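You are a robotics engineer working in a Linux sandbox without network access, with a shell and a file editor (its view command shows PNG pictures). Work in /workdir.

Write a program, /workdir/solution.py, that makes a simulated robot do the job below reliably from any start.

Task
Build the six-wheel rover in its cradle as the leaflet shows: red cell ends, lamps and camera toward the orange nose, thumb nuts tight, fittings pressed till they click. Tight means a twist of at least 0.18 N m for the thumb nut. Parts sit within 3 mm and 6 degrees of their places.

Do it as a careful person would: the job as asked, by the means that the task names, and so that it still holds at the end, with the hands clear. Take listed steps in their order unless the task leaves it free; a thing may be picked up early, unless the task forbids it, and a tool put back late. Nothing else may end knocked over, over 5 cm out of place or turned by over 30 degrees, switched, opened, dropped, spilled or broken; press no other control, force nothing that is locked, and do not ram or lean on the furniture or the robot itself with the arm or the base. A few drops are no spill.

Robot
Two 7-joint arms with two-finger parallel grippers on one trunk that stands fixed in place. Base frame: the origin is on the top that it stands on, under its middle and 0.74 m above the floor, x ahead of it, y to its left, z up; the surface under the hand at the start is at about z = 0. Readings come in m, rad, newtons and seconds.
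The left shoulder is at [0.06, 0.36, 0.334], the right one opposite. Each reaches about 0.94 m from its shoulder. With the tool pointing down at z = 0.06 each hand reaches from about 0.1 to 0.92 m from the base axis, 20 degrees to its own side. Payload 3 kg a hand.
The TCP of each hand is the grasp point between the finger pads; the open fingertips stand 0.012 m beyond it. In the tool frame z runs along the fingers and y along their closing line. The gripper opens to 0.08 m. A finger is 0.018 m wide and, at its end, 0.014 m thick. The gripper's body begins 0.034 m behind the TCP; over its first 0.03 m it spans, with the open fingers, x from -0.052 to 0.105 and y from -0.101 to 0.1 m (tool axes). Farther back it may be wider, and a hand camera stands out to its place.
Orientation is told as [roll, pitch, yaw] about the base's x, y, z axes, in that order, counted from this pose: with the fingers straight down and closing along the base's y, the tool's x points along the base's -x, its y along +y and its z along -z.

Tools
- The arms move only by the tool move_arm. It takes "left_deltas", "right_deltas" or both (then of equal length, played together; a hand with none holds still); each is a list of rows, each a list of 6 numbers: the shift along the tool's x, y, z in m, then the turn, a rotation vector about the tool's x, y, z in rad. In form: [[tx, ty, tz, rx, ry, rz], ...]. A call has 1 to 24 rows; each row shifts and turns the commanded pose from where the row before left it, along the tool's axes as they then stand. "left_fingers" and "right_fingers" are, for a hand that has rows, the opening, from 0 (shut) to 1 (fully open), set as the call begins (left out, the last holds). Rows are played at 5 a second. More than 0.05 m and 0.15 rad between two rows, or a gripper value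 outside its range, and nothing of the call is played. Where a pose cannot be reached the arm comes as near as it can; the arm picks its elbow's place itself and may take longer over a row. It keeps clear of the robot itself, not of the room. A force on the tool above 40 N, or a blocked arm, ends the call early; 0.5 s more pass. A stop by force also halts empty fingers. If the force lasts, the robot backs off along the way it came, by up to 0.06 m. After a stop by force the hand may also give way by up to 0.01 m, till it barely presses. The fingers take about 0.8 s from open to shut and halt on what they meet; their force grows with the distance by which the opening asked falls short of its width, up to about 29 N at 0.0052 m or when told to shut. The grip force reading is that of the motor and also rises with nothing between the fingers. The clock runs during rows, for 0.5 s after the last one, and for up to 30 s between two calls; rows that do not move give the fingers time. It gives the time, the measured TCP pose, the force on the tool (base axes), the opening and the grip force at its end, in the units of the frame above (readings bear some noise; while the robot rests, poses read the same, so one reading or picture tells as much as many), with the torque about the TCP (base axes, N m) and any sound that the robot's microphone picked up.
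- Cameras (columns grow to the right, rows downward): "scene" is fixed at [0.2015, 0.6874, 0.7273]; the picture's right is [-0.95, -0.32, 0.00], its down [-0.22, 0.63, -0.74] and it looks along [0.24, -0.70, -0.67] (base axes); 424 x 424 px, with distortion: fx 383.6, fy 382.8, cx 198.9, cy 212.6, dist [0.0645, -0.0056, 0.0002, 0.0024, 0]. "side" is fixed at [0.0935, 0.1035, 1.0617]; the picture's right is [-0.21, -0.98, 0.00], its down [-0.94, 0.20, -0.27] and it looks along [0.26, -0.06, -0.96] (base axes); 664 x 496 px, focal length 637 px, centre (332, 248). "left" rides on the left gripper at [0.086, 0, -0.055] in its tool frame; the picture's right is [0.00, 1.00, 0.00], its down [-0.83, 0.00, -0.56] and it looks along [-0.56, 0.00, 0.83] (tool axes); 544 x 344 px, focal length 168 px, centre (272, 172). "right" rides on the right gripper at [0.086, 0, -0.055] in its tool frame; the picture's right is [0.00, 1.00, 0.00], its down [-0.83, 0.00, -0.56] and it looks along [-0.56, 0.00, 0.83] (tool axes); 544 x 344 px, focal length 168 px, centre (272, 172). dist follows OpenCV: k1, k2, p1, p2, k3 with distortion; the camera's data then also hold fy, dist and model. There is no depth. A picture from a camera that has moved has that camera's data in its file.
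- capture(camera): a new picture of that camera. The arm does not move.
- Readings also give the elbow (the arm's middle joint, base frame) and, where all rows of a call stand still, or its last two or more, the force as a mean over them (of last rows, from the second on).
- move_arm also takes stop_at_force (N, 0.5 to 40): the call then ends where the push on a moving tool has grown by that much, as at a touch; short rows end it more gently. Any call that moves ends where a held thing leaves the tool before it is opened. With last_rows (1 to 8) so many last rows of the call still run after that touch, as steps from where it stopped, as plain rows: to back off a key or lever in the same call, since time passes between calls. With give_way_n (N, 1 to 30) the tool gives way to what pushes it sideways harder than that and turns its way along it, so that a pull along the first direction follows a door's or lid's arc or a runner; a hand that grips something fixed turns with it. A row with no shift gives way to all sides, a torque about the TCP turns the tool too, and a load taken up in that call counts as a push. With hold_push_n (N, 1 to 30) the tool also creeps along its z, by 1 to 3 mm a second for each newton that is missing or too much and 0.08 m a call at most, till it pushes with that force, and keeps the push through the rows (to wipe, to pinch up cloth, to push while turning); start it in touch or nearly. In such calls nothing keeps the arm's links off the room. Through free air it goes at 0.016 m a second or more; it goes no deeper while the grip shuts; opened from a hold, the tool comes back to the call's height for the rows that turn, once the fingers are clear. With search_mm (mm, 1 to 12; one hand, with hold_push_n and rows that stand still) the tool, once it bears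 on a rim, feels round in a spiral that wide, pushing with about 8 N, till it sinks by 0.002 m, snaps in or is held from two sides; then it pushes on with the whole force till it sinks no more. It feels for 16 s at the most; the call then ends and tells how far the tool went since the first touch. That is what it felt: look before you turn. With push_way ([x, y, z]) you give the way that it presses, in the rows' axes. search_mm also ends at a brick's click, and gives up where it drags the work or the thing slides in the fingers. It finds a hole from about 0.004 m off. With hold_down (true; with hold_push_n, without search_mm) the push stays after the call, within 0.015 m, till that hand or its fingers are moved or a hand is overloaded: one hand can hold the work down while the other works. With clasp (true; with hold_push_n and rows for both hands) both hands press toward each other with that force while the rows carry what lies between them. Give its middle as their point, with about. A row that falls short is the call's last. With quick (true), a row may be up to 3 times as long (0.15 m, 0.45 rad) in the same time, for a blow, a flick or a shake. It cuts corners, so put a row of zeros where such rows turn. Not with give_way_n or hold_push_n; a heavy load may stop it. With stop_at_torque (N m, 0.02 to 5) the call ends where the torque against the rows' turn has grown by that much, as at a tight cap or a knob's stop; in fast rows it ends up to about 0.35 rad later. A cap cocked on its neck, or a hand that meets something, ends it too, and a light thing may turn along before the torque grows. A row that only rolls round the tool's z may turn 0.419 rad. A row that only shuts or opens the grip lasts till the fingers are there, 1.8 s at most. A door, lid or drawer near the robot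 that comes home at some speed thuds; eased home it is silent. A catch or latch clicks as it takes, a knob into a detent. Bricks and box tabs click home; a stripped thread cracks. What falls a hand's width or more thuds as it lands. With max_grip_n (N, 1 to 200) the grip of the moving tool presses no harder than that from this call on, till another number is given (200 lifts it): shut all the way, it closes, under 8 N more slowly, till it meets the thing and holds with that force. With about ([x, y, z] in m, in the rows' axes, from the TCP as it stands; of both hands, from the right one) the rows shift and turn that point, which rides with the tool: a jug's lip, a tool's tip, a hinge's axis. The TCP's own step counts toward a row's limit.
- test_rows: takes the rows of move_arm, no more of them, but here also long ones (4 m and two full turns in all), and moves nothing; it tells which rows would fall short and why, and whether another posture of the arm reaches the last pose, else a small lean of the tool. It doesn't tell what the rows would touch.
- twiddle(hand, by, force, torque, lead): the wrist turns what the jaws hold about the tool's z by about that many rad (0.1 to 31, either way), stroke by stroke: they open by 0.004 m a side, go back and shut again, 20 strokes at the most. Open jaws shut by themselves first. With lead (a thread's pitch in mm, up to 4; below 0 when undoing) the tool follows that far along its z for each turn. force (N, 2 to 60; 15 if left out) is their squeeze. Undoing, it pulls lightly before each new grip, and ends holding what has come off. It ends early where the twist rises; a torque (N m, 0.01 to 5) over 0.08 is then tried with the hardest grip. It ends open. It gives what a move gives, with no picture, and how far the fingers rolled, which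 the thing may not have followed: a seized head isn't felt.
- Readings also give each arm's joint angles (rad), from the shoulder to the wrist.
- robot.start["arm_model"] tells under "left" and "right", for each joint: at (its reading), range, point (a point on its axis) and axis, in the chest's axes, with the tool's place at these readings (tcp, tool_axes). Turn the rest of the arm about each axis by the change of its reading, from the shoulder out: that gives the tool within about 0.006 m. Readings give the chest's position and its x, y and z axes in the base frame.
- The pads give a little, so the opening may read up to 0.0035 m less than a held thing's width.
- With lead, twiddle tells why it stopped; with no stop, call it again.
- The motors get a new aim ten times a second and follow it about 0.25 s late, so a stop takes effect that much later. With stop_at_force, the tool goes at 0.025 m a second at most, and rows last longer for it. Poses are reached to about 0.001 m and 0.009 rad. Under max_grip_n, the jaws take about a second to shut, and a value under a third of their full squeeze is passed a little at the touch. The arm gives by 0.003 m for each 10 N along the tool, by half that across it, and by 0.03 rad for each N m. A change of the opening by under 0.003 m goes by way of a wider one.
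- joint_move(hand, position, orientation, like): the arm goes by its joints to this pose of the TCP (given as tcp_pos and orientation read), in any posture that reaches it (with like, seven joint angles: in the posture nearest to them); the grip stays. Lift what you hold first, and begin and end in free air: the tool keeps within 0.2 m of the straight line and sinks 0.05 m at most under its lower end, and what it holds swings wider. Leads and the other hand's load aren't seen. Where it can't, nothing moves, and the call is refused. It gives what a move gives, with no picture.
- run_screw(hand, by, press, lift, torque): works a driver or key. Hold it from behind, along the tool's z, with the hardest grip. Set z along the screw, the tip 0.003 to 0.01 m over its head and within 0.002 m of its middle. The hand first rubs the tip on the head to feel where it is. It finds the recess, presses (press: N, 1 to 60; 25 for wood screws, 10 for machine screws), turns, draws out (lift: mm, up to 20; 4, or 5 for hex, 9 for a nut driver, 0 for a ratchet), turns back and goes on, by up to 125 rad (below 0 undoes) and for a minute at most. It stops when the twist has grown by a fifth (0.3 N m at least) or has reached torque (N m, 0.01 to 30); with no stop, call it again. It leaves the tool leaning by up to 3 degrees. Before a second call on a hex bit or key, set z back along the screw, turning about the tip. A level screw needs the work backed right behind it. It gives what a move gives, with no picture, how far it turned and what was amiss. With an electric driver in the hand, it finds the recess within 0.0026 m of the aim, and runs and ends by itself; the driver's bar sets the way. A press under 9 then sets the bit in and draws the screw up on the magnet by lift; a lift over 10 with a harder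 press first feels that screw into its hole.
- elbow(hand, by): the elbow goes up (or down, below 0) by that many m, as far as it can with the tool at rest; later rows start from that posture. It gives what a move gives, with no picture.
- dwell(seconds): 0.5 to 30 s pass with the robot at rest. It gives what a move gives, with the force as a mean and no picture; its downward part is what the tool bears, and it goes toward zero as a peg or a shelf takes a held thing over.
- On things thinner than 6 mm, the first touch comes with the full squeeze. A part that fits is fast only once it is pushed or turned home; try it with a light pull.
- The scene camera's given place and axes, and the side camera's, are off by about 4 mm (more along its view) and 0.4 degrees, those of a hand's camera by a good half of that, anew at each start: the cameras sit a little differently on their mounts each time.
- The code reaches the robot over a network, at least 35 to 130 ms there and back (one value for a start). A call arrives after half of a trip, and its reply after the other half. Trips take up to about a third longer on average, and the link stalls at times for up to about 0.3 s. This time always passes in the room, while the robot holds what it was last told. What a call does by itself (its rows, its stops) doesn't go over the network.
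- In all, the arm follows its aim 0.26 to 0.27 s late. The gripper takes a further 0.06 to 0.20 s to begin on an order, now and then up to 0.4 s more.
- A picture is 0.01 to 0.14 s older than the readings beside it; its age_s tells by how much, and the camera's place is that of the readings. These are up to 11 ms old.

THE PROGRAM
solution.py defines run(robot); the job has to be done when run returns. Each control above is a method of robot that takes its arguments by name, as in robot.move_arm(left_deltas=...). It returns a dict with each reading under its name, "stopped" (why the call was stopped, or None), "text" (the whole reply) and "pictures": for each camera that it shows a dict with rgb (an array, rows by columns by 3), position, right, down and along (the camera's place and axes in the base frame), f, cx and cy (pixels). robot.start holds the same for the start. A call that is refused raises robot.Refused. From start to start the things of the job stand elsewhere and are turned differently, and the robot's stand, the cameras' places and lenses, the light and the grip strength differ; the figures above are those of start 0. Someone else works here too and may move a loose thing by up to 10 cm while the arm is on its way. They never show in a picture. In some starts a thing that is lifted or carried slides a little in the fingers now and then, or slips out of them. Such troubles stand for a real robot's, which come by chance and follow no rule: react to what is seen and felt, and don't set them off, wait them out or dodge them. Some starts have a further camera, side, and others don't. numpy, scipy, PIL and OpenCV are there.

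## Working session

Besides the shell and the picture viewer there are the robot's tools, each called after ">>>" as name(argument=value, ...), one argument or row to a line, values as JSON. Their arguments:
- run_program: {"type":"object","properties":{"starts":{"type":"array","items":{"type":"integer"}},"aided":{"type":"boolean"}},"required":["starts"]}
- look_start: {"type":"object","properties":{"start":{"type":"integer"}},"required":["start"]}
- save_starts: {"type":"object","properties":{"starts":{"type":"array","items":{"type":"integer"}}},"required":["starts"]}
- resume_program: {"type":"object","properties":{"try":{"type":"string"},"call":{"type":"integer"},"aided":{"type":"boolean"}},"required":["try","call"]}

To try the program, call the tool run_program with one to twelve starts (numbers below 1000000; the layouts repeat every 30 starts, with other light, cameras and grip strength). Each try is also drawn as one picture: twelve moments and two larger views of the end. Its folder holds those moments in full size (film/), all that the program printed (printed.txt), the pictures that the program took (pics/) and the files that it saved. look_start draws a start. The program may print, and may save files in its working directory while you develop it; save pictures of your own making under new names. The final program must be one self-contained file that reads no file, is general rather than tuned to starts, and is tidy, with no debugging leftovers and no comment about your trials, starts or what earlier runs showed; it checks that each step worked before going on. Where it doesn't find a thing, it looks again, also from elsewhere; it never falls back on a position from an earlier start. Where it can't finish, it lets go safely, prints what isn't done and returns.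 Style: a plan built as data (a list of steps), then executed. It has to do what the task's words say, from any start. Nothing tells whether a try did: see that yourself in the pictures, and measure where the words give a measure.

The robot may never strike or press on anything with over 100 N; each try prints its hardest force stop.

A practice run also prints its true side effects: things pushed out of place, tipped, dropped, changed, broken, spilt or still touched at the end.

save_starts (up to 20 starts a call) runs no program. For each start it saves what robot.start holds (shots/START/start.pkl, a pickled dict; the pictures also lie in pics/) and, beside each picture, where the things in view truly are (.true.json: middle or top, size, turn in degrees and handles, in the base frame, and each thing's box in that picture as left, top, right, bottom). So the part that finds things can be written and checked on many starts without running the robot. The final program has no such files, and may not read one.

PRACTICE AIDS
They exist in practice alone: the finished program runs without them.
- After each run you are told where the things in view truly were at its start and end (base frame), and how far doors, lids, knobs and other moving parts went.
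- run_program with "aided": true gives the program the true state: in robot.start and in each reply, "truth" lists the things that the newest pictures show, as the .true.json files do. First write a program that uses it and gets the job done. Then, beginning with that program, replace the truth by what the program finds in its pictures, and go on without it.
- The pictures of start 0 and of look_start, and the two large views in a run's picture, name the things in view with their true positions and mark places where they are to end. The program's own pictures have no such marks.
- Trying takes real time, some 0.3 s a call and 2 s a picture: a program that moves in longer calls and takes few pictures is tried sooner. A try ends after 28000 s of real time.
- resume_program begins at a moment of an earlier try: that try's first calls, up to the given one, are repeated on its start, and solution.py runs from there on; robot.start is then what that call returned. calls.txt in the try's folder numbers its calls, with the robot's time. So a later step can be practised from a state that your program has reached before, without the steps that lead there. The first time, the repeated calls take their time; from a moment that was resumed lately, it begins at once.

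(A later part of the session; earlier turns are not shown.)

```bash
cd /workdir && cat src/s5_room.py src/s6_motion.py
```

```text
from s4_arm import *  # SECTION

# ======================================================================================
# Keeping clear of things.
# ======================================================================================

LIMB_RADIUS, PALM_RADIUS = 75.0, 118.0
CRUISING_HEIGHT, LEAST_PLAY = 75.0, 1.3
STEADY = 3.0    # how far a centre of mass may seem to overhang before the thing is taken to tip


class Relief:
    """The height of the highest thing over each cell of the table."""
    CORNER, SIZE = np.array([-750, -480]), np.array([1500, 980])

    def __init__(self, heights=None, cell=1):
        self.heights, self.cell = np.zeros(self.SIZE, np.float32) if heights is None else heights, cell

    def with_bodies(self, bodies):
        heights = self.heights.copy()
        for body in bodies:
            normals = body.shape.normals @ body.place[:3, :3].T
            offsets = body.shape.offsets + normals @ (body.place[:3, 3] - np.r_[self.CORNER, 0])
            corners = apply(body.place, body.shape.corners)[..., :2] - self.CORNER
            for solid, planes, corner in zip(body.shape.solids, np.dstack([normals, offsets]).astype(np.float32), corners):
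                (i0, j0), (i1, j1) = np.array([corner.min(0), corner.max(0) + 1]).clip(0, self.SIZE).astype(int)
                xs, ys = np.arange(i0, i1, dtype=np.float32)[:, None] + 0.5, np.arange(j0, j1, dtype=np.float32) + 0.5
                top, bottom = np.inf, -np.inf
                for a, b, c, d in planes[:None if solid.is_round else 6]:
                    z = (d - a * xs - b * ys) / (c if abs(c) > 1e-4 else 1e-4)
                    top, bottom = (np.minimum(top, z), bottom) if c >= -1e-4 else (top, np.maximum(bottom, z))
                np.maximum(heights[i0:i1, j0:j1], np.where(top > bottom, top, 0), out=heights[i0:i1, j0:j1])
        return Relief(heights)

    def grown(self, aside, up):
        """With everything made wider and higher by so many mm; narrower if aside is below 0."""
        change = cv2.dilate if aside > 0 else cv2.erode
        return Relief(change(self.heights, np.ones((2 * abs(aside) + 1,) * 2, np.uint8)) + np.float32(up))

    def for_balls(self, radius, cell=10):
        """How low the middle of a ball may come."""
        coarse = self.grown(cell // 2, 0).heights[cell // 2::cell, cell // 2::cell]
        reach = cell * np.arange(-int(radius // cell), int(radius // cell) + 1)
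        cap = radius ** 2 - reach[:, None] ** 2 - reach ** 2
        return Relief(ndimage.grey_dilation(coarse, footprint=cap > 0, structure=np.sqrt(cap.clip(0)), mode='nearest'), cell)

    def at(self, points):
        i, j = (((points[..., k] - self.CORNER[k]) / self.cell).astype(np.intp) for k in range(2))
        return self.heights[i.clip(0, self.heights.shape[0] - 1), j.clip(0, self.heights.shape[1] - 1)]

    def clearance(self, poses, points):
        """For each pose, how far the lowest of the points that ride on it stays above the relief."""
        out = [np.zeros(0)]
        for k in range(0, len(poses), 200):
            placed = apply(poses[k:k + 200], points if points.ndim == 2 else points[k:k + 200])
            out.append((placed[..., 2] - self.at(placed)).min(-1))
        return np.concatenate(out)

    def lowered(self, poses, points):
        """The poses, raised or lowered till the points touch the relief."""
        return pose(-self.clearance(poses, points)[:, None] * Z) @ poses

    def toppled(self, poses, points, balance):
        """The poses, tipped a little way as a thing with this centre of mass would, and lowered."""
        ways = ring(np.arange(8) * np.pi / 4)
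        placed, centres = apply(poses, points), poses[:, :3, :3] @ balance + poses[:, :3, 3]
        gaps, arms = (placed[..., 2] - self.at(placed)).astype(np.float32), (placed - centres[:, None]).astype(np.float32)
        tips = np.zeros((len(poses), 3))
        for angle in (0.16, 0.12, 0.08, 0.05, 0.03, 0.015):
            steps = np.r_[[np.zeros(3)], angle * ways]
            drops = (steps + (1 - np.cos(angle)) * Z * steps.any(1)[:, None]).astype(np.float32) @ arms.transpose(0, 2, 1)
            best = ((drops - gaps[:, None]).max(2) + STEADY * np.linalg.norm(steps, axis=1)).argmin(1)
            gaps, tips = gaps - drops[np.arange(len(poses)), best], tips + steps[best]
            arms = arms @ rot(np.cross(Z, steps)).astype(np.float32).transpose(0, 2, 1)[best]
        return self.lowered(pose(centres, rot(np.cross(Z, tips))) @ pose(-centres) @ poses, points)


class Room:
    """The free space that a relief leaves to the robot."""

    def __init__(self, relief, robot_bodies):
        self.limbs = relief.for_balls(LIMB_RADIUS)
        self.wide = relief.grown(14, 14)
        self.aloft = Relief(self.wide.heights.clip(CRUISING_HEIGHT))
        relief = relief.with_bodies(robot_bodies)
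        self.tight, self.easy = relief.grown(1, 0.8), relief.grown(4, 2.5)

    def limb_clearance(self, hand, joints):
        """How far the arm stays from the things on the table, the wall and the shelf on it."""
        points, _, tools = hand.arm.forward(joints)
        forearm = [points[:, 3] + f * (points[:, 4] - points[:, 3]) for f in (0, 0.3, 0.55, 0.8, 1)]
        wrist = [tools[:, :3, 3] - back * tools[:, :3, 2] for back in (WRIST_BEHIND, WRIST_BEHIND + 40, 70)]
        balls = apply(hand.base, np.stack(forearm + wrist, 1))
        _, y, z = np.moveaxis(balls, -1, 0)
        to_shelf = np.hypot((SHELF_FRONT - y).clip(0), np.maximum(SHELF_FOOT - z, z - SHELF_TOP).clip(0))
        behind = np.minimum(to_shelf, WALL - y) - np.r_[[LIMB_RADIUS] * 7, PALM_RADIUS]
        return np.minimum((z - self.limbs.at(balls))[:, :-1].min(1), behind.min(1))

    def hand_cost(self, tools, widths):
        """How cramped the hand is at these poses and on its way there, with the fingers about things of these
        widths; infinite where it would touch something."""
        def fingers(relief, chosen, play, back=0, every=1):
            points = finger_points(widths[chosen], widths[chosen] + 2 * play, every)
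            return relief.clearance(tools[chosen] @ pose(-back * Z), points)

        cost = np.full(len(tools), np.inf)
        for left in np.array_split(np.arange(len(tools)), len(tools) // 400 + 1):
            for back, every in ((0, 11), (0, 1), (22, 3), (45, 3)):
                left = left[fingers(self.tight, left, LEAST_PLAY, back, every) > 0]
                left = left[self.tight.clearance(tools[left] @ pose(-back * Z), PALM_POINTS[::every]) > 0]
            cost[left] = (0.3 * (-fingers(self.easy, left, 3) / 6).clip(0, 1) + 0.6 * (fingers(self.tight, left, 2.5) < 0)
                          + 0.3 * (-self.wide.clearance(tools[left], PALM_POINTS) / 20).clip(0, 1)
                          + 0.9 * (-self.easy.clearance(tools[left], PALM_POINTS) / 2).clip(0, 1))
        return cost

    def play(self, tool, width):
        """How far each finger may stand off a thing of this width."""
        for play in (9, 7, 5.5, 4, 3, 2):
            points = finger_points(width, min(width + 2.4 * play, FULL_OPENING))
            if self.tight.clearance(tool @ pose(-np.outer((0, 11, 22, 45), Z)), points).min() > 0:
                return play
        return LEAST_PLAY
from s5_room import *  # SECTION

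# ======================================================================================
# Getting about.
# ======================================================================================

SIGHT_LINE = unit([0, -0.2, 1])     # in the camera's frame: well clear of the fingers
CAREFUL_STEP, GUARD = 20.0, 8.0     # near things: a row's length, and the force that ends a move
DETOURS = sorted(((0, ahead, up) for ahead in (0, 60, -70, 130, -150) for up in (15, 40, 80, 130, 200)), key=np.linalg.norm)


def tool_pose(p, yaw=0.0, pitch=0.0):
    """A tool that points down with its camera toward the robot, then pitched and turned by so many degrees."""
    return pose(p, rot(Z * (90 + yaw) * DEG) @ rot(Y * pitch * DEG) @ TOOL_DOWN)


class Mover:
    """Takes the hands through the free air, one at a time while the other waits aside."""

    def __init__(self, robot, hands, scene):
        self.robot, self.hands, self.scene = robot, hands, scene
        self.parked = set()
        self.barred, self.misses = [], []   # poses that a hand did not get to, and those at which it got no hold

    def park(self, hand):
        if hand not in self.parked:
            side = np.sign(hand.arm.points[0, 1])
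            self.travel(hand, hand.base @ pose((200, 660 * side, 380), rot(side * Z) @ TOOL_DOWN), alone=False)
            self.parked.add(hand)

    def travel(self, hand, goal, joints=None, alone=True):
        """Takes the hand to the goal, over all that stands between."""
        if alone:
            for other in self.hands:
                if other is not hand:
                    self.park(other)
        self.parked.discard(hand)
        try:
            self.cross_over(hand, goal, hand.reach(goal[None])[0][0] if joints is None else joints)
        except Trouble:
            if not hand.slipped:
                self.barred.append((hand, goal))
            raise

    def cross_over(self, hand, goal, joints):
        room, points = self.scene.room(), hand.points()
        direct = (gap(hand.pose, goal)[0] < 130 and np.abs(joints - hand.joints).max() < 0.5
                  and room.easy.clearance(between(hand.pose, goal, np.linspace(0, 1, 14)), points).min() > 0)
        if not direct:
            start, end = (shifted(t, Z * max(0, 3 - room.aloft.clearance(t[None], points)[0])) for t in (hand.pose, goal))
            if gap(start, hand.pose)[0] > 2:
                self.glide(hand, [start])
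            for posture in self.route(hand, room, points, hand.joints, hand.reach(end[None], joints)[0][0]):
                self.swing(hand, posture)
        if gap(hand.pose, goal)[0] > 4:
            near = room.wide.clearance(goal[None], points)[0] < 0
            self.glide(hand, [goal], **{'stop_at_force': GUARD} if near else {'step': CAREFUL_STEP})

    def glide(self, hand, waypoints, **options):
        """A move that has to arrive."""
        if not hand.move(waypoints, **options):
            raise Trouble(f'the {hand.name} hand did not arrive ({hand.stopped})')

    def swing(self, hand, joints):
        """Moves the joints evenly.  Left to itself, the robot picks another way where that one strays from the straight
        line or nears its body; so such a move is halved, and its crowded stretch goes by the tool's poses."""
        path = np.linspace(hand.joints, joints, 15)
        tools = hand.base @ hand.arm.forward(path)[2]
        off_line = tools[:, :3, 3] - np.linspace(tools[0, :3, 3], tools[-1, :3, 3], 15)
        crowded = self.spare_room(hand, path).min() < 12
        if np.linalg.norm(off_line, axis=1).max() > 140 or off_line[:, 2].min() < -35 or (crowded and np.ptp(path[:, :4], axis=0).max() > 0.4):
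            self.swing(hand, path[7])
            self.swing(hand, joints)
        elif crowded or not hand.swing(joints):
            self.glide(hand, tools[2::4 if gap(tools[0], tools[-1])[1] < 1 else 2])
        elif hand.stopped:
            raise Trouble(f'the {hand.name} hand was stopped ({hand.stopped})')

    def route(self, hand, room, points, first, last, depth=3):
        """Postures to pass through so that neither the hand, its load nor the arm comes near anything."""
        def lack(a, b):
            path = np.linspace(a, b, 25)
            over_things = room.aloft.clearance(hand.base @ hand.arm.forward(path)[2], points)
            spare = np.array([over_things, room.limb_clearance(hand, path), self.spare_room(hand, path) - 8])
            allowed = np.linspace(spare[:, 0].clip(-12, 0) * (a is first), spare[:, -1].clip(-12, 0) * (b is last), 25).T
            return (allowed - 6 - spare).max(0)[1:-1]

        lacks = lack(first, last)
        if lacks.max() <= 0:
            return [last]
        worst = first + np.clip((lacks.argmax() + 1) / 24, 0.25, 0.75) * (last - first)
        vias, reached = hand.reach(pose(DETOURS) @ hand.base @ hand.arm.forward(worst[None])[2], worst)
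        if not depth or not reached.any():
            raise Trouble(f'there is no free way for the {hand.name} hand')
        tried = []
        for via in vias[reached]:
            tried.append(max(lack(first, via).max(), lack(via, last).max()))
            if tried[-1] <= 0:
                return [via, last]
        via = vias[reached][np.argmin(tried)]
        return self.route(hand, room, points, first, via, depth - 1) + self.route(hand, room, points, via, last, depth - 1)

    def posture_cost(self, hand, room, tools):
        """How awkward each pose is for the arm (infinite if it cannot take it), and the joint angles for it."""
        cost, joints = np.full(len(tools), np.inf), np.zeros((len(tools), 7))
        local = inv(hand.base) @ tools
        stretch = np.linalg.norm(local[:, :3, 3] - WRIST_BEHIND * local[:, :3, 2] - hand.arm.points[0], axis=1)
        near = np.nonzero((stretch > 240) & (stretch < 810))[0]
        if len(near):
            joints[near], reached = hand.reach(tools[near])
            spares = np.array([hand.arm.room(joints[near]) / 0.35, self.spare_room(hand, joints[near]) / 25,
                               room.limb_clearance(hand, joints[near]) / 25])
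            cost[near] = np.where(reached & (spares[2] > 0), 0.8 * ((1 - spares).clip(0) ** 2).sum(0), np.inf)
        for barred_hand, barred in self.barred:
            if barred_hand is hand:
                shift, turn = gap(barred, tools)
                cost += 3 * np.exp(-(shift / 90) ** 2 - (turn / 0.4) ** 2)
        return cost, joints

    def spare_room(self, hand, joints):
        """How far the hand stays from the arms' feet, the pole between them and the shoulder of the arm that waits."""
        points, axes, tools = hand.arm.forward(joints)
        balls = apply(tools, np.array([[0, 0, -70], [0, 0, -140], [0, 0, -210], [0, 0, 0], [0, 70, -70], [0, -70, -70], [86, 0, -55.0]]))
        columns = [(each.arm.points[0, :2], 100) for each in self.hands] + [(np.zeros(2), 65)]
        spares = [np.linalg.norm(balls[..., :2] - at, axis=2) - (62, 55, 62, 20, 45, 45, 30) - r for at, r in columns]
        wrist = np.concatenate([balls[:, :3]] + [points[:, 5:6] + 110 * side * axes[:, 5:6] for side in BOTH], 1)
        spares.append(np.linalg.norm(wrist - hand.arm.points[0] * (1, -1, 1) - 18 * X, axis=2) - (186, 186, 186, 112, 112))
        return np.concatenate(spares, 1).min(1)

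    def look_at(self, point, distance, hands, subject=None, seen_from=(), slant=0.0):
        """A picture of the point from about that distance and slant, from another side than those given."""
        for _ in range(3):
            hand, tool, joints = self.vantage(point, distance, hands, subject, seen_from, slant)
            with noting_trouble():
                self.travel(hand, tool, joints)
                return hand.look()
        raise Trouble('no camera gets to look there')

    def vantage(self, point, distance, hands, subject, seen_from, slant):
        ways = np.array([tool_pose((0, 0, 0), yaw, pitch) for yaw in range(0, 360, 30) for pitch in (-40, -20, 0, 23, 45)])
        options = []
        for hand in hands:
            room, cameras = self.scene.room(), ways @ hand.mount
            sights = np.tile(cameras[:, :3, :3] @ SIGHT_LINE, (2, 1))
            lengths = np.repeat([distance, 1.35 * distance], len(ways))
            tools = pose(point - lengths[:, None] * sights - np.tile(cameras[:, :3, 3], (2, 1))) @ np.tile(ways, (2, 1, 1))
            cost, joints = self.posture_cost(hand, room, tools)
            cost[room.wide.clearance(tools, hand.points()) < 0] = np.inf
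            on_the_way = point - np.linspace(12, distance, 40)[:, None, None] * sights
            cost += 1.5 * (on_the_way[..., 2] < self.scene.room(subject).tight.at(on_the_way)).any(0)
            cost += 0.4 * (lengths > distance) + 1.5 * (np.arccos(-sights[:, 2].clip(-1, 1)) - slant * DEG) ** 2
            cost += 0.12 * np.abs(joints - hand.joints).max(1) + 0.3 * (hand in self.parked)
            for eye in seen_from:
                cost += 1.5 * np.exp(-(np.linalg.norm(sights - unit(point - eye), axis=1) / 0.5) ** 2)
            options += [(c, hand, t, q) for c, t, q in zip(cost, tools, joints) if np.isfinite(c)]
        if not options:
            raise Trouble('no camera can be brought to look there')
        return min(options, key=lambda option: option[0])[1:]
```

```bash
cd /workdir && cat src/s1_geometry.py src/s4_arm.py
```

```text
import contextlib
import functools
import itertools
from dataclasses import dataclass

import cv2
import numpy as np
from scipy import linalg, ndimage
from scipy.spatial.transform import Rotation

# ======================================================================================
# Geometry.  Lengths are in mm, angles in rad, poses are 4 x 4 matrices.
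# ======================================================================================

X, Y, Z = np.eye(3)
DEG = np.pi / 180
TOOL_DOWN = np.diag([-1.0, 1.0, -1.0])


def unit(v):
    v = np.asarray(v, float)
    return v / np.maximum(np.linalg.norm(v, axis=-1, keepdims=True), 1e-12)


def rot(rotvec):
    return Rotation.from_rotvec(rotvec).as_matrix()


def rotvec(matrix):
    return Rotation.from_matrix(matrix).as_rotvec()


def pose(p=(0, 0, 0), r=np.eye(3)):
    p, r = np.asarray(p, float), np.asarray(r, float)
    out = np.zeros(np.broadcast_shapes(p.shape[:-1], r.shape[:-2]) + (4, 4))
    out[..., :3, :3], out[..., :3, 3], out[..., 3, 3] = r, p, 1
    return out


def inv(t):
    r = np.swapaxes(t[..., :3, :3], -1, -2)
    return pose(-(r @ t[..., :3, 3:])[..., 0], r)


def apply(t, points):
    return points @ np.swapaxes(t[..., :3, :3], -1, -2) + (t[:3, 3] if t.ndim == 2 else t[..., None, :3, 3])


def shifted(t, by):
    return pose(by) @ t


def twist(x):
    """The small motion given by a shift x[:3] and a rotation vector x[3:]."""
    return pose(x[..., :3], rot(x[..., 3:]))


def untwist(t):
    return np.concatenate([t[..., :3, 3], rotvec(t[..., :3, :3])], -1)


def gap(a, b):
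    """Distance and angle between two poses."""
    x = untwist(inv(a) @ b)
    return np.linalg.norm(x[..., :3], axis=-1), np.linalg.norm(x[..., 3:], axis=-1)


def between(a, b, fractions):
    """Poses on the straight way from a to b."""
    f = np.asarray(fractions, float)[:, None]
    turn = rotvec(a[:3, :3].T @ b[:3, :3])
    return pose(a[:3, 3] + f * (b[:3, 3] - a[:3, 3]), a[:3, :3] @ rot(f * turn))


def frame(z, y_hint):
    """Axes whose z is as given and whose y is as near to the hint as it can be."""
    z = unit(z)
    x = unit(np.cross(y_hint, z))
    return np.stack([x, np.cross(z, x), z], -1)


def sphere_points(n):
    k = np.arange(n) + 0.5
    z, a = 1 - 2 * k / n, k * np.pi * (3 - 5 ** 0.5)
    return np.stack([np.sqrt(1 - z * z) * np.cos(a), np.sqrt(1 - z * z) * np.sin(a), z], -1)


def ring(angles):
    return np.stack([np.cos(angles), np.sin(angles), np.zeros_like(angles)], -1)


@dataclass
class Solid:
    """A box (size: half edges) or a cone about its z (size: lower radius, upper radius, half length)."""
    colour: str
    place: np.ndarray
    size: np.ndarray
    is_round: bool = False
    sharp: bool = True      # its outline is exact enough to measure by

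    def planes(self):
        a, b, h = self.size
        if self.is_round:
            n = ring(np.arange(16) * np.pi / 8) + Z * (a - b) / (2 * h)
            d = np.r_[h, h, (a + b) / 2 / np.linalg.norm(n, axis=1)]
            n = np.r_[[Z, -Z], unit(n)]
        else:
            n, d = np.tile([Z, -Z, X, -X, Y, -Y], (3, 1)), np.tile([h, h, a, a, b, b], 3)
        n = n @ self.place[:3, :3].T
        return n, d + n @ self.place[:3, 3]

    def outline(self, eye, step):
        """Points and tangents on its edges, and on the contour seen from eye."""
        a, b, h = self.size
        lines, points, tangents = [], [], []
        if self.is_round:
            for r, z in ((a, -h), (b, h)):
                angles = np.linspace(0, 2 * np.pi, max(8, round(2 * np.pi * r / step)), endpoint=False)
                points.append(r * ring(angles) + z * Z)
                tangents.append(ring(angles + np.pi / 2))
            e = apply(inv(self.place), eye)
            cos = ((a + b) / 2 + (b - a) / (2 * h) * e[2]) / max(np.hypot(e[0], e[1]), 1e-6)
            for u in ring(np.arctan2(e[1], e[0]) + np.array([-1, 1]) * np.arccos(np.clip(cos, -1, 1))):
                lines.append((a * u - h * Z, b * u + h * Z))
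        else:
            corners = np.array(list(itertools.product((-a, a), (-b, b), (-h, h))))
            lines = [(corners[i], corners[i | bit]) for i in range(8) for bit in (1, 2, 4) if not i & bit]
        for p, q in lines:
            length = np.linalg.norm(q - p)
            n = int(np.clip(round(length / step), length > 1.3, 40))
            points.append(p + (np.arange(n)[:, None] + 0.5) / max(n, 1) * (q - p))
            tangents.append(np.tile(unit(q - p), (n, 1)))
        return apply(self.place, np.concatenate(points)), np.concatenate(tangents) @ self.place[:3, :3].T

    def surface(self, step):
        """Points on its faces with their normals and areas."""
        a, b, h = self.size
        out = []

        def cells(half):
            n = max(1, round(2 * half / step))
            return (np.arange(n) + 0.5) / n * 2 * half - half

        if self.is_round:
            slant = np.hypot(h, (a - b) / 2)
            for f in cells(slant) / slant:
                r = (a + b) / 2 + (b - a) / 2 * f
                n = max(6, round(2 * np.pi * r / step))
                u = ring(np.arange(n) * 2 * np.pi / n + 7 * f)
                out.append((r * u + f * h * Z, unit(u + Z * (a - b) / (2 * h)),
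                            np.full(n, 4 * np.pi * r * slant / n / len(cells(slant)))))
            for r, side in ((a, -1), (b, 1)):
                n = max(1, round(np.pi * r * r / step ** 2))
                k = np.arange(n)
                disc = ring(k * 2.39996) * (r * np.sqrt((k + 0.5 * (n > 1)) / n))[:, None]
                out.append((disc + side * h * Z, np.tile(side * Z, (n, 1)), np.full(n, np.pi * r * r / n)))
        else:
            for axis, side in itertools.product(range(3), (-1, 1)):
                spans = [[side * s] if i == axis else cells(s) for i, s in enumerate(self.size)]
                grid = np.array(list(itertools.product(*spans)))
                area = 4 * np.prod(self.size) / self.size[axis] / len(grid)
                out.append((grid, np.tile(side * np.eye(3)[axis], (len(grid), 1)), np.full(len(grid), area)))
        p, n, area = (np.concatenate(column) for column in zip(*out))
        return apply(self.place, p), n @ self.place[:3, :3].T, area


def box(colour, xs, ys, zs, sharp=True):
    """A box between the given bounds; a single number stands for minus to plus that much."""
    bounds = np.array([np.sort(b) if np.ndim(b) else (-b, b) for b in (xs, ys, zs)], float)
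    return Solid(colour, pose(bounds.mean(1)), np.diff(bounds)[:, 0] / 2, False, sharp)


def rod(colour, radius, span, at=(0, 0), axis=2, sharp=True):
    """A cylinder, or with two radii a cone, along an axis; at gives its two other coordinates."""
    axes = np.roll(np.eye(3), 2 - axis, axis=1)
    size = np.r_[np.broadcast_to(radius, 2), (span[1] - span[0]) / 2]
    return Solid(colour, pose(np.insert(np.array(at, float), axis, np.mean(span)), axes), size, True, sharp)


def moved(solids, t):
    return [Solid(s.colour, t @ s.place, s.size, s.is_round, s.sharp) for s in solids]


class Shape:
    """A rigid thing made of solids."""

    def __init__(self, solids):
        self.solids = solids
        self.normals, self.offsets = (np.array(c, np.float32) for c in zip(*(s.planes() for s in solids)))
        self.centres = np.array([s.place[:3, 3] for s in solids])
        self.radii = np.array([np.hypot(max(s.size[:2]), s.size[2]) * 1.03 if s.is_round
                               else np.linalg.norm(s.size) for s in solids])
        signs = np.array(list(itertools.product((-1, 1), repeat=3)))
        halves = [np.r_[[max(s.size[:2]) * 1.03] * 2, s.size[2]] if s.is_round else s.size for s in solids]
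        self.corners = np.array([apply(s.place, signs * half) for s, half in zip(solids, halves)])
        self.cache = {}

    def cast(self, origins, rays):
        """First hit of each unit ray: its distance (inf if none), the solid (-1) and the normal there."""
        origins = np.broadcast_to(origins, rays.shape)
        along = rays @ self.centres.T - (origins * rays).sum(1)[:, None]
        apart = ((origins ** 2).sum(1)[:, None] - 2 * origins @ self.centres.T + (self.centres ** 2).sum(1))
        ray, solid = np.nonzero((apart - along ** 2 < self.radii ** 2) & (along > -self.radii))
        normals = self.normals[solid]
        slope = np.einsum('nkj,nj->nk', normals, rays[ray].astype(np.float32))
        room = self.offsets[solid] - np.einsum('nkj,nj->nk', normals, origins[ray].astype(np.float32))
        t = room / np.where(np.abs(slope) < 1e-7, np.float32(1e-7), slope)
        entering = slope <= -1e-7
        entries = np.where(entering, t, -np.inf)
        face, entry = entries.argmax(1), entries.max(1)
        hit = np.nonzero((entry > 0) & (entry < np.where(entering, np.inf, t).min(1)))[0]
        hit = hit[np.argsort(-entry[hit])]
        depth, index, normal = np.full(len(rays), np.inf), np.full(len(rays), -1), np.zeros(rays.shape)
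        depth[ray[hit]], index[ray[hit]], normal[ray[hit]] = entry[hit], solid[hit], normals[hit, face[hit]]
        return depth, index, normal

    def depth_inside(self, points):
        """How deep each point lies in the shape; below 0 outside."""
        return np.max([(d - points @ n.T).min(1) for n, d in zip(self.normals, self.offsets)], 0)

    def outline(self, eye, step):
        parts = [(*s.outline(eye, step), i) for i, s in enumerate(self.solids) if s.sharp]
        return (np.concatenate([p for p, _, _ in parts]), np.concatenate([t for _, t, _ in parts]),
                np.concatenate([np.full(len(p), i) for p, _, i in parts]))

    def surface(self, step):
        """Outer surface samples: points, normals, areas and the solids they lie on."""
        if ('surface', step) not in self.cache:
            parts = [s.surface(step) for s in self.solids]
            owner = np.concatenate([np.full(len(p[0]), i) for i, p in enumerate(parts)])
            p, n, area = (np.concatenate(column) for column in zip(*parts))
            outer = self.depth_inside(p + 0.05 * n) < 0
            self.cache['surface', step] = p[outer], n[outer], area[outer], owner[outer]
        return self.cache['surface', step]

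    def cloud(self, step):
        """Points that cover its faces and edges, for keeping clear of it."""
        if ('cloud', step) not in self.cache:
            edges = np.concatenate([s.outline(1e3 * X, step)[0] for s in self.solids])
            points = np.r_[edges[self.depth_inside(edges) < 0.2], self.surface(step * 1.5)[0]]
            self.cache['cloud', step] = points
        return self.cache['cloud', step]
from s3_vision import *  # SECTION

# ======================================================================================
# The arms.
# ======================================================================================

ROW_SHIFT, ROW_TURN, ROWS_PER_CALL = 48.0, 0.145, 24
FULL_OPENING, WRIST_BEHIND = 80.0, 207.0
CAMERA_SEAT = 85.65, 0.0, -54.5
FINGER_POINTS = Shape(finger_solids(0)[:3]).cloud(3.5)
FINGER_POINTS, FINGER_SIDES = (np.r_[FINGER_POINTS, FINGER_POINTS * [1, -1, 1]], np.repeat([Y, -Y], len(FINGER_POINTS), 0))
PALM_POINTS = Shape(palm_solids()).cloud(8)
PALM_POINTS = PALM_POINTS[(PALM_POINTS[:, 2] > -85) | (np.abs(PALM_POINTS[:, 1]) > 95)]


def finger_points(inner, outer, every=1):
    """Points on all that the fingers sweep between two openings (numbers, or one pair for each pose)."""
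    inner, outer = (np.asarray(opening, float)[..., None] for opening in (inner, outer))
    points = FINGER_POINTS[::every]
    return points + np.where(np.abs(points[:, 1]) < 0.5, inner, outer)[..., None] / 2 * FINGER_SIDES[::every]


class Trouble(Exception):
    """A step did not go as it should."""


@contextlib.contextmanager
def noting_trouble():
    """For what the job can do without."""
    try:
        yield
    except Trouble as trouble:
        print('Going on without that:', trouble)


class Arm:
    """Kinematics of one arm in the robot's base frame, for many postures at once."""

    def __init__(self, model, chest):
        self.at = np.array(model['at'])
        self.low, self.high = np.array(model['range']).T
        self.points, self.axes = apply(chest, 1000 * np.array(model['point'])), unit(model['axis']) @ chest[:3, :3].T
        self.tool = chest @ pose(1000 * np.array(model['tcp']), rot(rotvec(np.array(model['tool_axes']).T)))
        self.cross = np.array([np.cross(np.eye(3), a) for a in self.axes])

    def forward(self, joints):
        """A point on each joint's axis, the axes, and the tool's pose."""
        turn = (joints - self.at)[..., None, None]
        turns = np.eye(3) + np.sin(turn) * self.cross + (1 - np.cos(turn)) * (self.cross @ self.cross)
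        r, t, points, axes = np.tile(np.eye(3), (len(joints), 1, 1)), 0, [], []
        for j in range(7):
            points.append(r @ self.points[j] + t)
            axes.append(r @ self.axes[j])
            r = r @ turns[:, j]
            t = points[-1] - r @ self.points[j]
        return np.stack(points, 1), np.stack(axes, 1), pose(t, r) @ self.tool

    def natural(self, tools):
        """Elbow-up postures to begin the search for these poses with."""
        wrist = tools[:, :3, 3] - WRIST_BEHIND * tools[:, :3, 2] - self.points[0]
        bearing = np.arctan2(wrist[:, 1], wrist[:, 0])
        upright = rot(np.cross(tools[:, :3, 2], -Z) / np.sinc(np.arccos(-tools[:, 2, 2].clip(-0.99, 1)) / np.pi)[:, None]) @ tools[:, :3, :3]
        side, middle = self.axes[0, 2], (self.low[6] + self.high[6]) / 2
        joints = np.tile([0, -0.2, 0, 2.1, 0, 1.2, 0], (len(tools), 1))
        joints[:, 0] = side * bearing
        roll = side * (bearing - np.arctan2(-upright[:, 0, 1], upright[:, 1, 1]))
        joints[:, 6] = (roll - middle + np.pi) % (2 * np.pi) - np.pi + middle
        return joints.clip(self.low + 0.2, self.high - 0.2)

    def inverse(self, tools, joints=None, rounds=36):
        """Joint angles for the poses, and which of them are reached."""
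        joints = self.natural(tools) if joints is None else np.array(np.broadcast_to(joints, (len(tools), 7)))
        low, high = self.low + 0.05, self.high - 0.05
        for k in range(rounds):
            points, axes, now = self.forward(joints)
            miss = np.c_[(tools - now)[:, :3, 3] / 1000, 0.3 * rotvec(tools[:, :3, :3] @ now[:, :3, :3].transpose(0, 2, 1))]
            jacobian = np.concatenate([np.cross(axes, now[:, None, :3, 3] - points) / 1000, 0.3 * axes], 2).transpose(0, 2, 1)
            room = np.minimum(joints - low, high - joints)
            ease = (0.1 * np.sign(low + high - 2 * joints) * (1 - room / 0.3).clip(0, 1)
                    - joints * [0, 0, 0.15, 0, 0.045, 0, 0]) * (k < rounds - 8)
            free = jacobian * (room / 0.15).clip(0.02, 1)[:, None]
            push = np.linalg.solve(free @ jacobian.transpose(0, 2, 1) + 2e-4 * np.eye(6), miss[..., None] - jacobian @ ease[..., None])
            step = ease + (free.transpose(0, 2, 1) @ push)[..., 0]
            joints = (joints + step * np.minimum(1, 0.4 / np.abs(step).max(1).clip(1e-9))[:, None]).clip(low, high)
        return joints, np.linalg.norm(miss, axis=1) < 1e-3

    def room(self, joints):
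        """How far the nearest joint is from the end of its range."""
        return np.minimum(joints - self.low, self.high - joints).min(-1)


class Hand:
    """One gripper with its arm and camera, moved in world coordinates."""

    def __init__(self, robot, name):
        start = robot.start
        self.robot, self.name = robot, name
        chest = pose(1000 * np.array(start['chest position']), np.array(start['chest axes']).T)
        self.arm = Arm(start['arm_model'][name], chest)
        self.base = pose()          # the robot's base frame in the world, as this arm reads it
        self.mount_error = pose()   # how the camera sits, against how it is said to
        self.load = self.held = None    # the part in the fingers, and its pose in the tool frame
        self.width = 0.0                # of that part between the pads
        self.clicks, self.slipped = 0, False
        self.note(start)
        camera = camera_pose(start['pictures'][name])
        self.mount = pose(CAMERA_SEAT, (inv(self.reported) @ camera)[:3, :3])
        self.camera_bias = (camera - self.reported @ self.mount)[:3, 3]

    def note(self, reply):
        def reading(key):
            return np.array(reply[f'{self.name}_{key}'], float)

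        self.reported = pose(1000 * reading('tcp_pos'), Rotation.from_euler('xyz', reading('orientation')).as_matrix() @ TOOL_DOWN)
        self.joints, self.opening = reading('joint angles'), 1000 * reading('opening')
        self.force = self.base[:3, :3] @ reading('ft_force')
        self.torque = self.base[:3, :3] @ reading('wrist_torque')
        self.text = reply['text']
        self.stopped = reply.get('stopped') or next((line for line in self.text.splitlines() if 'out of reach' in line), None)
        self.clicks += 'snap' in self.text or 'click' in self.text
        self.slipped |= 'left the tool' in (self.stopped or '')

    @property
    def pose(self):
        return self.base @ self.reported

    def grips(self, width):
        """Whether the shut fingers have something of that width between them."""
        return not self.slipped and max(width - 5, 0.3 * width) < self.opening < width + 3

    def points(self):
        """Points on the hand and on what it holds, in the tool frame."""
        load = [apply(self.held, self.load.shape.cloud(5))] if self.load else []
        return np.concatenate([finger_points(self.opening, self.opening), PALM_POINTS] + load)

    def look(self):
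        return View(self, self.robot.capture(camera=self.name)['pictures'][self.name])

    def reach(self, tools, joints=None):
        return self.arm.inverse(inv(self.base) @ tools, joints)

    def divided(self, waypoints, step):
        """The poses, a row apart, on the way from the hand through the waypoints."""
        poses = [self.pose]
        for goal in waypoints:
            shift, turn = gap(poses[-1], goal)
            n = int(np.ceil(max(shift / step, turn / ROW_TURN, 1e-6)))
            poses += list(between(poses[-1], goal, np.arange(1, n + 1) / n))
        return poses

    def move(self, waypoints=(), opening=None, still=0, step=ROW_SHIFT, **options):
        """Goes through the poses, then stands for so many rows.  Returns whether it neither was stopped nor fell short."""
        poses = self.divided(waypoints, step)
        poses = np.array(poses + poses[-1:] * still)
        rows = (untwist(inv(poses[:-1]) @ poses[1:]) / [1000, 1000, 1000, 1, 1, 1]).tolist()
        if opening is not None:
            options[f'{self.name}_fingers'] = float(np.clip(opening / FULL_OPENING, 0, 1))
        for k in range(0, len(rows), ROWS_PER_CALL):
            self.note(self.robot.move_arm(**{f'{self.name}_deltas': rows[k:k + ROWS_PER_CALL]}, **options))
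            if self.stopped:
                return False
        return True

    def set_fingers(self, opening):
        self.move(opening=opening, still=1)
        self.slipped = False

    def push_down(self, force, **options):
        return self.move(still=5, hold_push_n=force, push_way=(-self.pose[2, :3]).tolist(), **options)

    def twiddle(self, **options):
        self.note(self.robot.twiddle(hand=self.name, **options))

    def swing(self, joints):
        """Goes by the joints; for free air only.  Returns whether the robot took the order."""
        goal = self.arm.forward(joints[None])[2][0]
        try:
            self.note(self.robot.joint_move(hand=self.name, position=(goal[:3, 3] / 1000).tolist(), like=joints.tolist(),
                                            orientation=Rotation.from_matrix(goal[:3, :3] @ TOOL_DOWN).as_euler('xyz').tolist()))
        except self.robot.Refused:
            return False
        return True
```

```bash
cd /workdir && cat src/s2_models.py src/s7_kinds.py
```

```text
from s1_geometry import *  # SECTION

# ======================================================================================
# What the things look like.  The world frame is the cradle's: origin on the table under
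# the middle of the chassis, x toward the nose, z up.  A part's own frame has its origin
# in the middle of its foot and, once the part is built in, its x toward the nose.
# ======================================================================================

MAT_TOP, PLATE_TOP, BLOCK_TOP, DECK_FOOT, DECK_TOP = 10.0, 36.0, 48.0, 63.0, 67.0
WALL, SHELF_FRONT, SHELF_FOOT, SHELF_TOP = 438.0, 357.0, 360.0, 490.0
BOTH = (1, -1)


def pegs(colour, spots, z):
    return [s for at in spots for s in (rod(colour, 2.45, (z, z + 7), at), rod(colour, (2.45, 1.5), (z + 7, z + 9), at))]


def holes(spots, z=0.0, radius=3.0):
    return [rod('black', radius, (z - 0.08, z + 0.08), at) for at in spots]


def chassis_solids():
    z = PLATE_TOP
    solids = [box('teal', 104.7, 49.9, (z - 5.5, z))]
    for side, colour in ((1, 'blue'), (-1, 'yellow')):
        solids += pegs(colour, [(x + 9 * e, 36 * side) for x in (-70, 0, 70) for e in BOTH], z)
    for e, colour in ((1, 'orange'), (-1, 'teal')):
        solids += [box(colour, (104.7 * e, 139.8 * e), 24.8, (z - 5.5, BLOCK_TOP)),
                   rod('teal', 7, (z, DECK_FOOT), (96 * e, 0)),
                   rod('steel', 3, (DECK_FOOT, z + 41), (96 * e, 0)),
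                   rod('steel', (3, 2), (z + 41, z + 44), (96 * e, 0), sharp=False)]
        solids += pegs(colour, [(128 * e, 14), (128 * e, -14)], BLOCK_TOP)
        solids += [box('teal', (92.2 * e, 99.8 * e), (34.2 * f, 41.8 * f), (z, DECK_FOOT)) for f in BOTH]
        for x in (18 * e, 62 * e):
            solids += [box('black', (x - 2.5, x + 2.5), 12.2, (z, z + 4), sharp=False)]
            solids += [box('black', (x - 2.5, x + 2.5), (9.5 * f, 12.2 * f), (z, z + 8.3)) for f in BOTH]
    for x, colour in ((74.3, 'red'), (-5.6, 'red'), (5.6, 'steel'), (-74.3, 'steel')):
        solids += [box(colour, (x - 0.6, x + 0.6), 6, (z, z + 15), sharp=False)]
    return solids


def cradle_solids():
    solids = [box('wood', 139.8, 47.9, (MAT_TOP, PLATE_TOP - 5.5))]
    return solids + [box('wood', (32.1 * e, 37.9 * e), (50.6 * f, 56.4 * f), (MAT_TOP, PLATE_TOP))
                     for e in BOTH for f in BOTH]


def ground_solids():
    return [box('table', 645, (-500, WALL), (-30, 0), sharp=False),
            box('grey', 380, (-125, 195), (0, MAT_TOP), sharp=False)]


def furniture_solids():
    """The rails, battens and pins on the mat, the leaflet on its stand behind it, the bin and the cloth at its ends."""
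    solids = [box('wood', (175.2 * e, 374.8 * e), (-37.8, -12.2), (MAT_TOP, 26.5)) for e in BOTH]
    solids += [box('wood', (65 * e, 75 * e), (110, 180), (MAT_TOP, 18), sharp=False) for e in BOTH]
    solids += [box('wood', (x - 4, x + 4), (y - 2, y + 2), (MAT_TOP, 15), sharp=False)
               for x in (-337, -293, -242, -198) for y in (54.5, 74)]
    solids += moved([box('paper', 210, (0, 297), (-3, 0))], pose((0, 208.8, 7.6), rot(60 * DEG * X)))
    solids += [box('stand', 205, (215, WALL), (0, 8), sharp=False), box('bin', (-642, -402), (-115, 195), (0, 91), sharp=False),
               box('cloth', (450, 630), (-35, 210), (0, 2), sharp=False)]
    return solids


def robot_solids(shoulders):
    """The feet of the arms and the pole between them, in the robot's base frame."""
    solids = [rod('robot', 50, (0, 700), sharp=False)]
    for x, y, z in shoulders:
        solids += [box('robot', (x - 154, x + 30), (y - 95, y + 95), (0, 60), sharp=False),
                   rod('robot', 74, (0, 140), (x, y), sharp=False), rod('robot', 62, (140, z + 60), (x, y), sharp=False)]
    return solids


def wheel_solids(colour):
    return [box(colour, 16.8, 12.8, (0, 23.8)), box('white', 9, 7.1, (23.8, 23.9)),
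            rod('black', 28.4, (17, 35), (0, 11.3), 1), rod('mint', 17.8, (35, 36.3), (0, 11.3), 1),
            rod('black', 4, (12.8, 17), (0, 11.3), 1, sharp=False)] + holes([(9, 0), (-9, 0)])


def cell_solids():
    return [rod('green', 9, (-32, 20), (0, 9), 0), rod('red', 8.9, (20, 32), (0, 9), 0)]


def bumper_solids():
    return [box('black', 8.8, 27.8, (0, 15.8)), box('red', 6, 25, (15.8, 16))]


def lamp_solids():
    return ([box('cream', 8.85, 27.85, (0, 17.7))] + holes([(0, 14), (0, -14)])
            + [s for y in (-17, 0, 17) for s in (rod('steel', 3.5, (8.85, 11.2), (y, 9.7), 0, sharp=False),
                                                 rod('yellow', 4.7, (11.2, 12.9), (y, 9.7), 0))])


def deck_solids():
    return ([box('cream', 112, 47, (0, 4)), box('orange', 29.6, 11.7, (4, 25.7)),
             rod('cream', 14.4, (4, 11.2), (60, -27)), rod('cream', 12.2, (11.2, 11.25), (60, -27)),
             box('orange', (16, 27), (-35.5, -26), (4, 4.05), sharp=False)]
            + holes([(96, 0), (-96, 0)], 4, 3.4) + pegs('orange', [(14, 0), (-14, 0)], 25.7)
            + pegs('cream', [(56, 28), (68, 28), (-63.5, 27), (-64, -30)], 4))


def nut_solids():
    return [rod('orange', 12.1, (0, 13.8))] + holes([(0, 0)], 13.8) + holes([(0, 0)])


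def canister_solids():
    return [rod('steel', 11.6, (0, 26)), rod('red', 12.3, (26, 32.5))]


def panel_solids():
    return [box('black', 22.7, 11.5, (0, 10.5)), box('white', 37.6, 27.7, (10.5, 17.5)), box('navy', 35, 25.2, (17.5, 17.6))]


def mast_solids():
    return ([box('cream', 11.9, 8.9, (0, 11)), box('cream', 5.7, 5.7, (11, 78)), box('cream', 10.9, 7.9, (78, 81))]
            + pegs('cream', [(6, 0), (-6, 0)], 81) + holes([(6, 0), (-6, 0)]))


def whip_solids():
    return [rod('black', 9, (0, 17.5)), rod('black', 2, (17.5, 70)), rod('red', 3.4, (70, 77), sharp=False)]


def dish_solids():
    return [rod('white', 9.8, (0, 20)), rod('white', 4.5, (20, 25), sharp=False),
            rod('white', (9, 21), (25, 33), sharp=False), rod('white', 21.2, (33, 35.3)),
            rod('white', 1.5, (35.3, 43), sharp=False), rod('white', 3, (43, 45), sharp=False)] + holes([(0, 0)])


def camera_solids():
    return ([box('teal', 11.9, 20.9, (0, 21.6))] + holes([(6, 0), (-6, 0)])
            + [s for f in BOTH for s in (rod('cream', 7.2, (11.9, 16), (10.5 * f, 12), 0),
                                         rod('black', 4.8, (16, 16.1), (10.5 * f, 12), 0))])


def finger_solids(opening):
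    """Both fingers in the tool frame."""
    h = opening / 2
    return [box('hand', half, (h * e, (h + thick) * e), zs) for e in BOTH
            for half, thick, zs in ((9, 14.5, (-5, 12)), (9.5, 21, (-16, -5)), (10.5, 26.5, (-36, -16)))]


def palm_solids():
    """The gripper's body with the camera, in the tool frame."""
    return [box('hand', 21, 101, (-50, -34)), box('hand', 32, 103, (-110, -50)), box('hand', (-52, -30), 17, (-90, -42)),
            box('hand', (68, 105), 18, (-78, -38)), box('hand', (30, 90), 15, (-110, -58))]
from s6_motion import *  # SECTION

# ======================================================================================
# The parts, and the leaflet's steps.
# ======================================================================================

# How each colour shows beside a mat of (120, 120, 120), and how much its brightness, strength and hue vary.
PALETTE = {
    'grey': ((120, 120, 120), 0.19, 0.028, 0.013),
    'table': ((198, 165, 121), 0.18, 0.04, 0.013),
    'wood': ((198, 160, 109), 0.25, 0.06, 0.015),
    'teal': ((62, 96, 98), 0.27, 0.11, 0.025),
    'orange': ((197, 102, 62), 0.35, 0.15, 0.035),
    'cream': ((225, 208, 178), 0.27, 0.027, 0.012),
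    'white': ((198, 191, 181), 0.28, 0.035, 0.012),
    'black': ((45, 44, 43), 0.36, 0.06, 0.025),
    'blue': ((62, 96, 148), 0.28, 0.12, 0.03),
    'navy': ((68, 74, 104), 0.3, 0.12, 0.025),
    'yellow': ((179, 134, 53), 0.4, 0.18, 0.035),
    'red': ((190, 63, 57), 0.3, 0.2, 0.04),
    'green': ((95, 147, 75), 0.3, 0.1, 0.045),
    'mint': ((104, 117, 107), 0.33, 0.035, 0.04),
}
COLOURS = list(PALETTE)
DIRECTIONS = sphere_points(200)
CUBE_TURNS = Rotation.create_group('O').as_matrix()


def colour_numbers(solids):
    """Each solid's place in the palette; the one after the last stands for any colour."""
    return np.array([COLOURS.index(s.colour) if s.colour in PALETTE else len(COLOURS) for s in solids], np.uint8)


def up_to_z(up):
    """A rotation that turns this direction of a thing straight up."""
    return frame(up, Y if abs(unit(up)[1]) < 0.9 else X).T


def turns_about(point, rotations):
    return pose(point - rotations @ point, rotations)


@dataclass
class Pinch:
    """A way to hold a part: the line along which the fingers close, through each of some points."""
    axis: np.ndarray
    points: list
    cost: float = 0.0
    fitting_cost: float = 0.0   # what comes on top if the part is to be pushed home in this hold


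@dataclass(eq=False)
class Kind:
    name: str
    solids: list
    rests: list                 # what may point up when it lies on a table; the usual way first
    pinches: list
    symmetry: tuple = (Z, 1)    # it is the same after any of so many turns about this axis
    fastening: str = 'click'
    rarity: float = 0.05        # how much better the pictures have to match before it is taken to have tumbled
    axle: np.ndarray = None     # a point on the line along y about which most of it is round
    balance: tuple = None       # its centre of mass, if that is not its middle
    reversible: bool = False    # either end may be up

    def __post_init__(self):
        self.shape, self.rests = Shape(self.solids), unit(self.rests)
        self.cloud = self.shape.cloud(4)
        self.middle = (self.cloud.min(0) + self.cloud.max(0)).round(1) / 2
        self.radius = np.linalg.norm(self.cloud - self.middle, axis=1).max()
        outermost = self.cloud[np.unique((self.cloud @ DIRECTIONS.T).argmax(0))]
        self.feet = np.r_[outermost, self.cloud[::np.clip(len(self.cloud) // 120, 1, 5)]]
        self.balance = self.middle if self.balance is None else np.array(self.balance, float)
        axis, count = self.symmetry
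        self.turns = turns_about(self.middle, rot(np.arange(count)[:, None] * axis * 2 * np.pi / count))
        if self.reversible:
            self.turns = np.r_[self.turns, self.turns @ turns_about(self.middle, rot(np.pi * X))]
        self.look_alikes = turns_about(self.middle, CUBE_TURNS)
        if self.axle is not None:
            self.look_alikes = np.r_[self.look_alikes, turns_about(self.axle, rot(np.arange(1, 16)[:, None] * Y * np.pi / 8))]

    def samples(self):
        """Points on its surface, their colours, and the area that each shows in each of DIRECTIONS."""
        points, normals, areas, owners = self.shape.surface(1.5 + self.radius / 50)
        pick = np.searchsorted(np.cumsum(areas), (np.arange(260) + 0.5) / 260 * areas.sum())
        points, normals = points[pick], normals[pick]
        shown = (DIRECTIONS @ normals.T).clip(0) * areas.sum() / 260
        for row, direction in zip(shown, DIRECTIONS):
            row *= self.shape.cast(points + 0.3 * normals, np.tile(direction, (260, 1)))[1] < 0
        return points.astype(np.float32), colour_numbers(self.solids)[owners[pick]], shown.astype(np.float32)

    def shares(self):
        """How much of it shows in each colour."""
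        _, colours, shown = self.samples
        areas = np.bincount(colours, shown[DIRECTIONS @ self.rests[0] > -0.2].sum(0), len(COLOURS) + 1)[:-1]
        return areas / areas.sum()

    def marker(self):
        """The middle of what shows in a colour of its own."""
        points, colours, _ = self.samples
        return points[colours < len(COLOURS)].mean(0)

    def flips(self):
        """Turns after which it has much the same outline, though it is not the same."""
        found = [pose()]
        for turn in turns_about(self.balance, CUBE_TURNS):
            alike = np.mean(self.shape.depth_inside(apply(turn, self.samples[0])) > -2) > 0.87
            if alike and all(self.apart(other, turn)[1] > 0.5 for other in found):
                found.append(turn)
        return found[1:]

    def oddness(self, poses):
        return self.rarity * (poses[..., 2, :3] @ self.rests[0] < 0.75)

    def apart(self, a, b):
        """Distance of the middles, and the least angle, between two poses of it."""
        axis, count = self.symmetry
        shift = np.linalg.norm(a[:3, :3] @ self.middle + a[:3, 3] - b[:3, :3] @ self.middle - b[:3, 3])
        if count > 2:
            cos = (a[:3, :3] @ axis) @ (b[:3, :3] @ axis)
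            return shift, np.arccos(np.clip(abs(cos) if self.reversible else cos, -1, 1))
        return shift, gap(a @ self.turns, b)[1].min()


@dataclass(eq=False)
class Part(Body):
    kind: Kind = None
    fast: bool = False      # it has clicked, been tightened or been set down in its seat
    step: 'Step' = None     # by which it has been built in

    @property
    def middle(self):
        return apply(self.place, self.kind.middle)


def wheel_kind(colour):
    rolls = np.arange(8) * np.pi / 4
    upright = np.c_[np.sin(rolls), np.zeros(8), np.cos(rolls)]
    leaning = [(0, 0.497, 0.868), (0, 0.47, -0.883), (0.932, 0.363, 0), (-0.932, 0.363, 0)]
    tread = [(28 * x, 26, 11.3 + 28 * z) for x, _, z in upright]
    pinches = [Pinch(X, [(0, 0, 14), (0, -6, 14), (0, -11, 14), (0, 4, 14)]), Pinch(Y, tread, 0.1, 0.3), Pinch(Z, [(0, -2, 12), (10, -2, 12), (-10, -2, 12)], 0.1, np.inf)]
    pinches += [Pinch(axis, [(0, 26, 11.3)], 0.25, 0.4) for axis in upright[:4]]
    return Kind(f'{colour} wheel', wheel_solids(colour), [*upright, *leaning, -Y, Y], pinches, rarity=0, axle=11.3 * Z, balance=(0, 24, 11.3))


SIDES = [Z, X, -X, -Z, Y, -Y]
CELL = Kind('cell', cell_solids(), [Z], [Pinch(Y, [(0, 0, 9), (6, 0, 9), (-6, 0, 9)]), Pinch(Y, [(20, 0, 9), (-20, 0, 9)], 0.3, np.inf),
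                                         Pinch(X, [(0, 0, 9), (0, 0, 13)], 0.4, np.inf)], (X, 24), rarity=0)
BLUE_WHEEL, YELLOW_WHEEL = wheel_kind('blue'), wheel_kind('yellow')
BUMPER = Kind('bumper', bumper_solids(), SIDES[:4], [Pinch(X, [(0, 0, 9), (0, 0, 13)]), Pinch(Y, [(0, 0, 9), (0, 0, 13)], 0.05),
                                                     Pinch(X, [(0, 17, 9), (0, -17, 9), (0, 17, 13), (0, -17, 13)], 0.2, np.inf),
                                                     Pinch(Y, [(4, 0, 12), (-4, 0, 12)], 0.3, np.inf), Pinch(Z, [(0, 0, 8)], 0.2, np.inf)], (Z, 2))
LAMP_BAR = Kind('lamp bar', lamp_solids(), SIDES[:4], [Pinch(Y, [(0, 0, 10), (0, 0, 14)]), Pinch(X, [(0, 0, 10), (0, 8.5, 10), (0, -8.5, 10)], 0.3),
                                                       Pinch(Y, [(4, 0, 13), (-4, 0, 13)], 0.3, np.inf), Pinch(Z, [(0, 0, 9)], 0.2, np.inf)], balance=(0, 0, 8.85))
DECK = Kind('deck', deck_solids(), [Z], [Pinch(Y, [(0, 0, 18)]), Pinch(X, [(0, 0, 18)], 0.1)], fastening='set', balance=(0, 0, 6))
NUT = Kind('thumb nut', nut_solids(), [Z, X], [Pinch(Y, [(0, 0, 7), (0, 0, 11.3)])], (Z, 24), fastening='screw', reversible=True)
CANISTER = Kind('canister', canister_solids(), [Z, X, -Z], [Pinch(Y, [(0, 0, 25), (0, 0, 17)])], (Z, 24), fastening='set')
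PANEL = Kind('solar panel', panel_solids(), [Z, -Z], [Pinch(Y, [(0, 0, 14)]), Pinch(Y, [(22, 0, 14), (-22, 0, 14)], 0.3, np.inf),
                                                      Pinch(X, [(0, 0, 14)], 0.6)], (Z, 2))
MAST = Kind('mast', mast_solids(), [Z, X, -X, Y, -Y], [Pinch(axis, [(0, 0, 68), (0, 0, 55), (0, 0, 35)]) for axis in (X, Y)], (Z, 2))
WHIP = Kind('whip', whip_solids(), [Z, X], [Pinch(Y, [(0, 0, 11)]), Pinch(Y, [(0, 0, 60)], 0.3, 0.3)], (Z, 24), balance=(0, 0, 15))
DISH = Kind('dish', dish_solids(), [Z, (0.946, 0, 0.326), (0.42, 0, -0.91)], [Pinch(Y, [(0, 0, 33)]), Pinch(Y, [(0, 0, 11)], 0.1)], (Z, 24))
CAMERA = Kind('camera', camera_solids(), SIDES, [Pinch(Y, [(0, 0, 12)]), Pinch(X, [(0, 0, 12)], 0.3),
                                                 Pinch(Z, [(0, 0, 11)], 0.2, np.inf)], balance=(0, 0, 10.8))

# The box's contents, in the order in which they are looked for: large and plain things first.
CONTENTS = ([DECK] + [BLUE_WHEEL] * 3 + [YELLOW_WHEEL] * 3 + [CELL] * 2
            + [PANEL, CAMERA, NUT, NUT, DISH, LAMP_BAR, MAST, BUMPER, CANISTER, WHIP])


@dataclass(eq=False)
class Step:
    """A part of this kind goes to its seat on the chassis, or on a part that is built in before it."""
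    leaflet: int
    kind: Kind
    at: tuple
    on: Kind = None
    turn: float = 0.0

    @property
    def seat(self):
        return pose(self.at, rot(Z * self.turn * DEG))

    def __str__(self):
        return f'step {self.leaflet}, {self.kind.name} at x = {self.at[0]:.0f} mm'


PLAN = [
    Step(2, CELL, (40, 0, PLATE_TOP + 4)),
    Step(2, CELL, (-40, 0, PLATE_TOP + 4)),
    *(Step(3, BLUE_WHEEL, (x, 36, PLATE_TOP)) for x in (70, -70, 0)),
    *(Step(4, YELLOW_WHEEL, (x, -36, PLATE_TOP), turn=180) for x in (70, -70, 0)),
    Step(5, BUMPER, (-128, 0, BLOCK_TOP)),
    Step(5, LAMP_BAR, (128, 0, BLOCK_TOP)),
    Step(6, DECK, (0, 0, DECK_FOOT)),
    Step(7, NUT, (96, 0, 4), on=DECK),
    Step(7, NUT, (-96, 0, 4), on=DECK),
    Step(8, CANISTER, (60, -27, 4), on=DECK),
    Step(8, PANEL, (0, 0, 25.7), on=DECK),
    Step(9, DISH, (-63.5, 27, 4), on=DECK),
    Step(9, WHIP, (-64, -30, 4), on=DECK),
    Step(9, MAST, (62, 28, 4), on=DECK),
    Step(10, CAMERA, (0, 0, 81), on=MAST),
]
```

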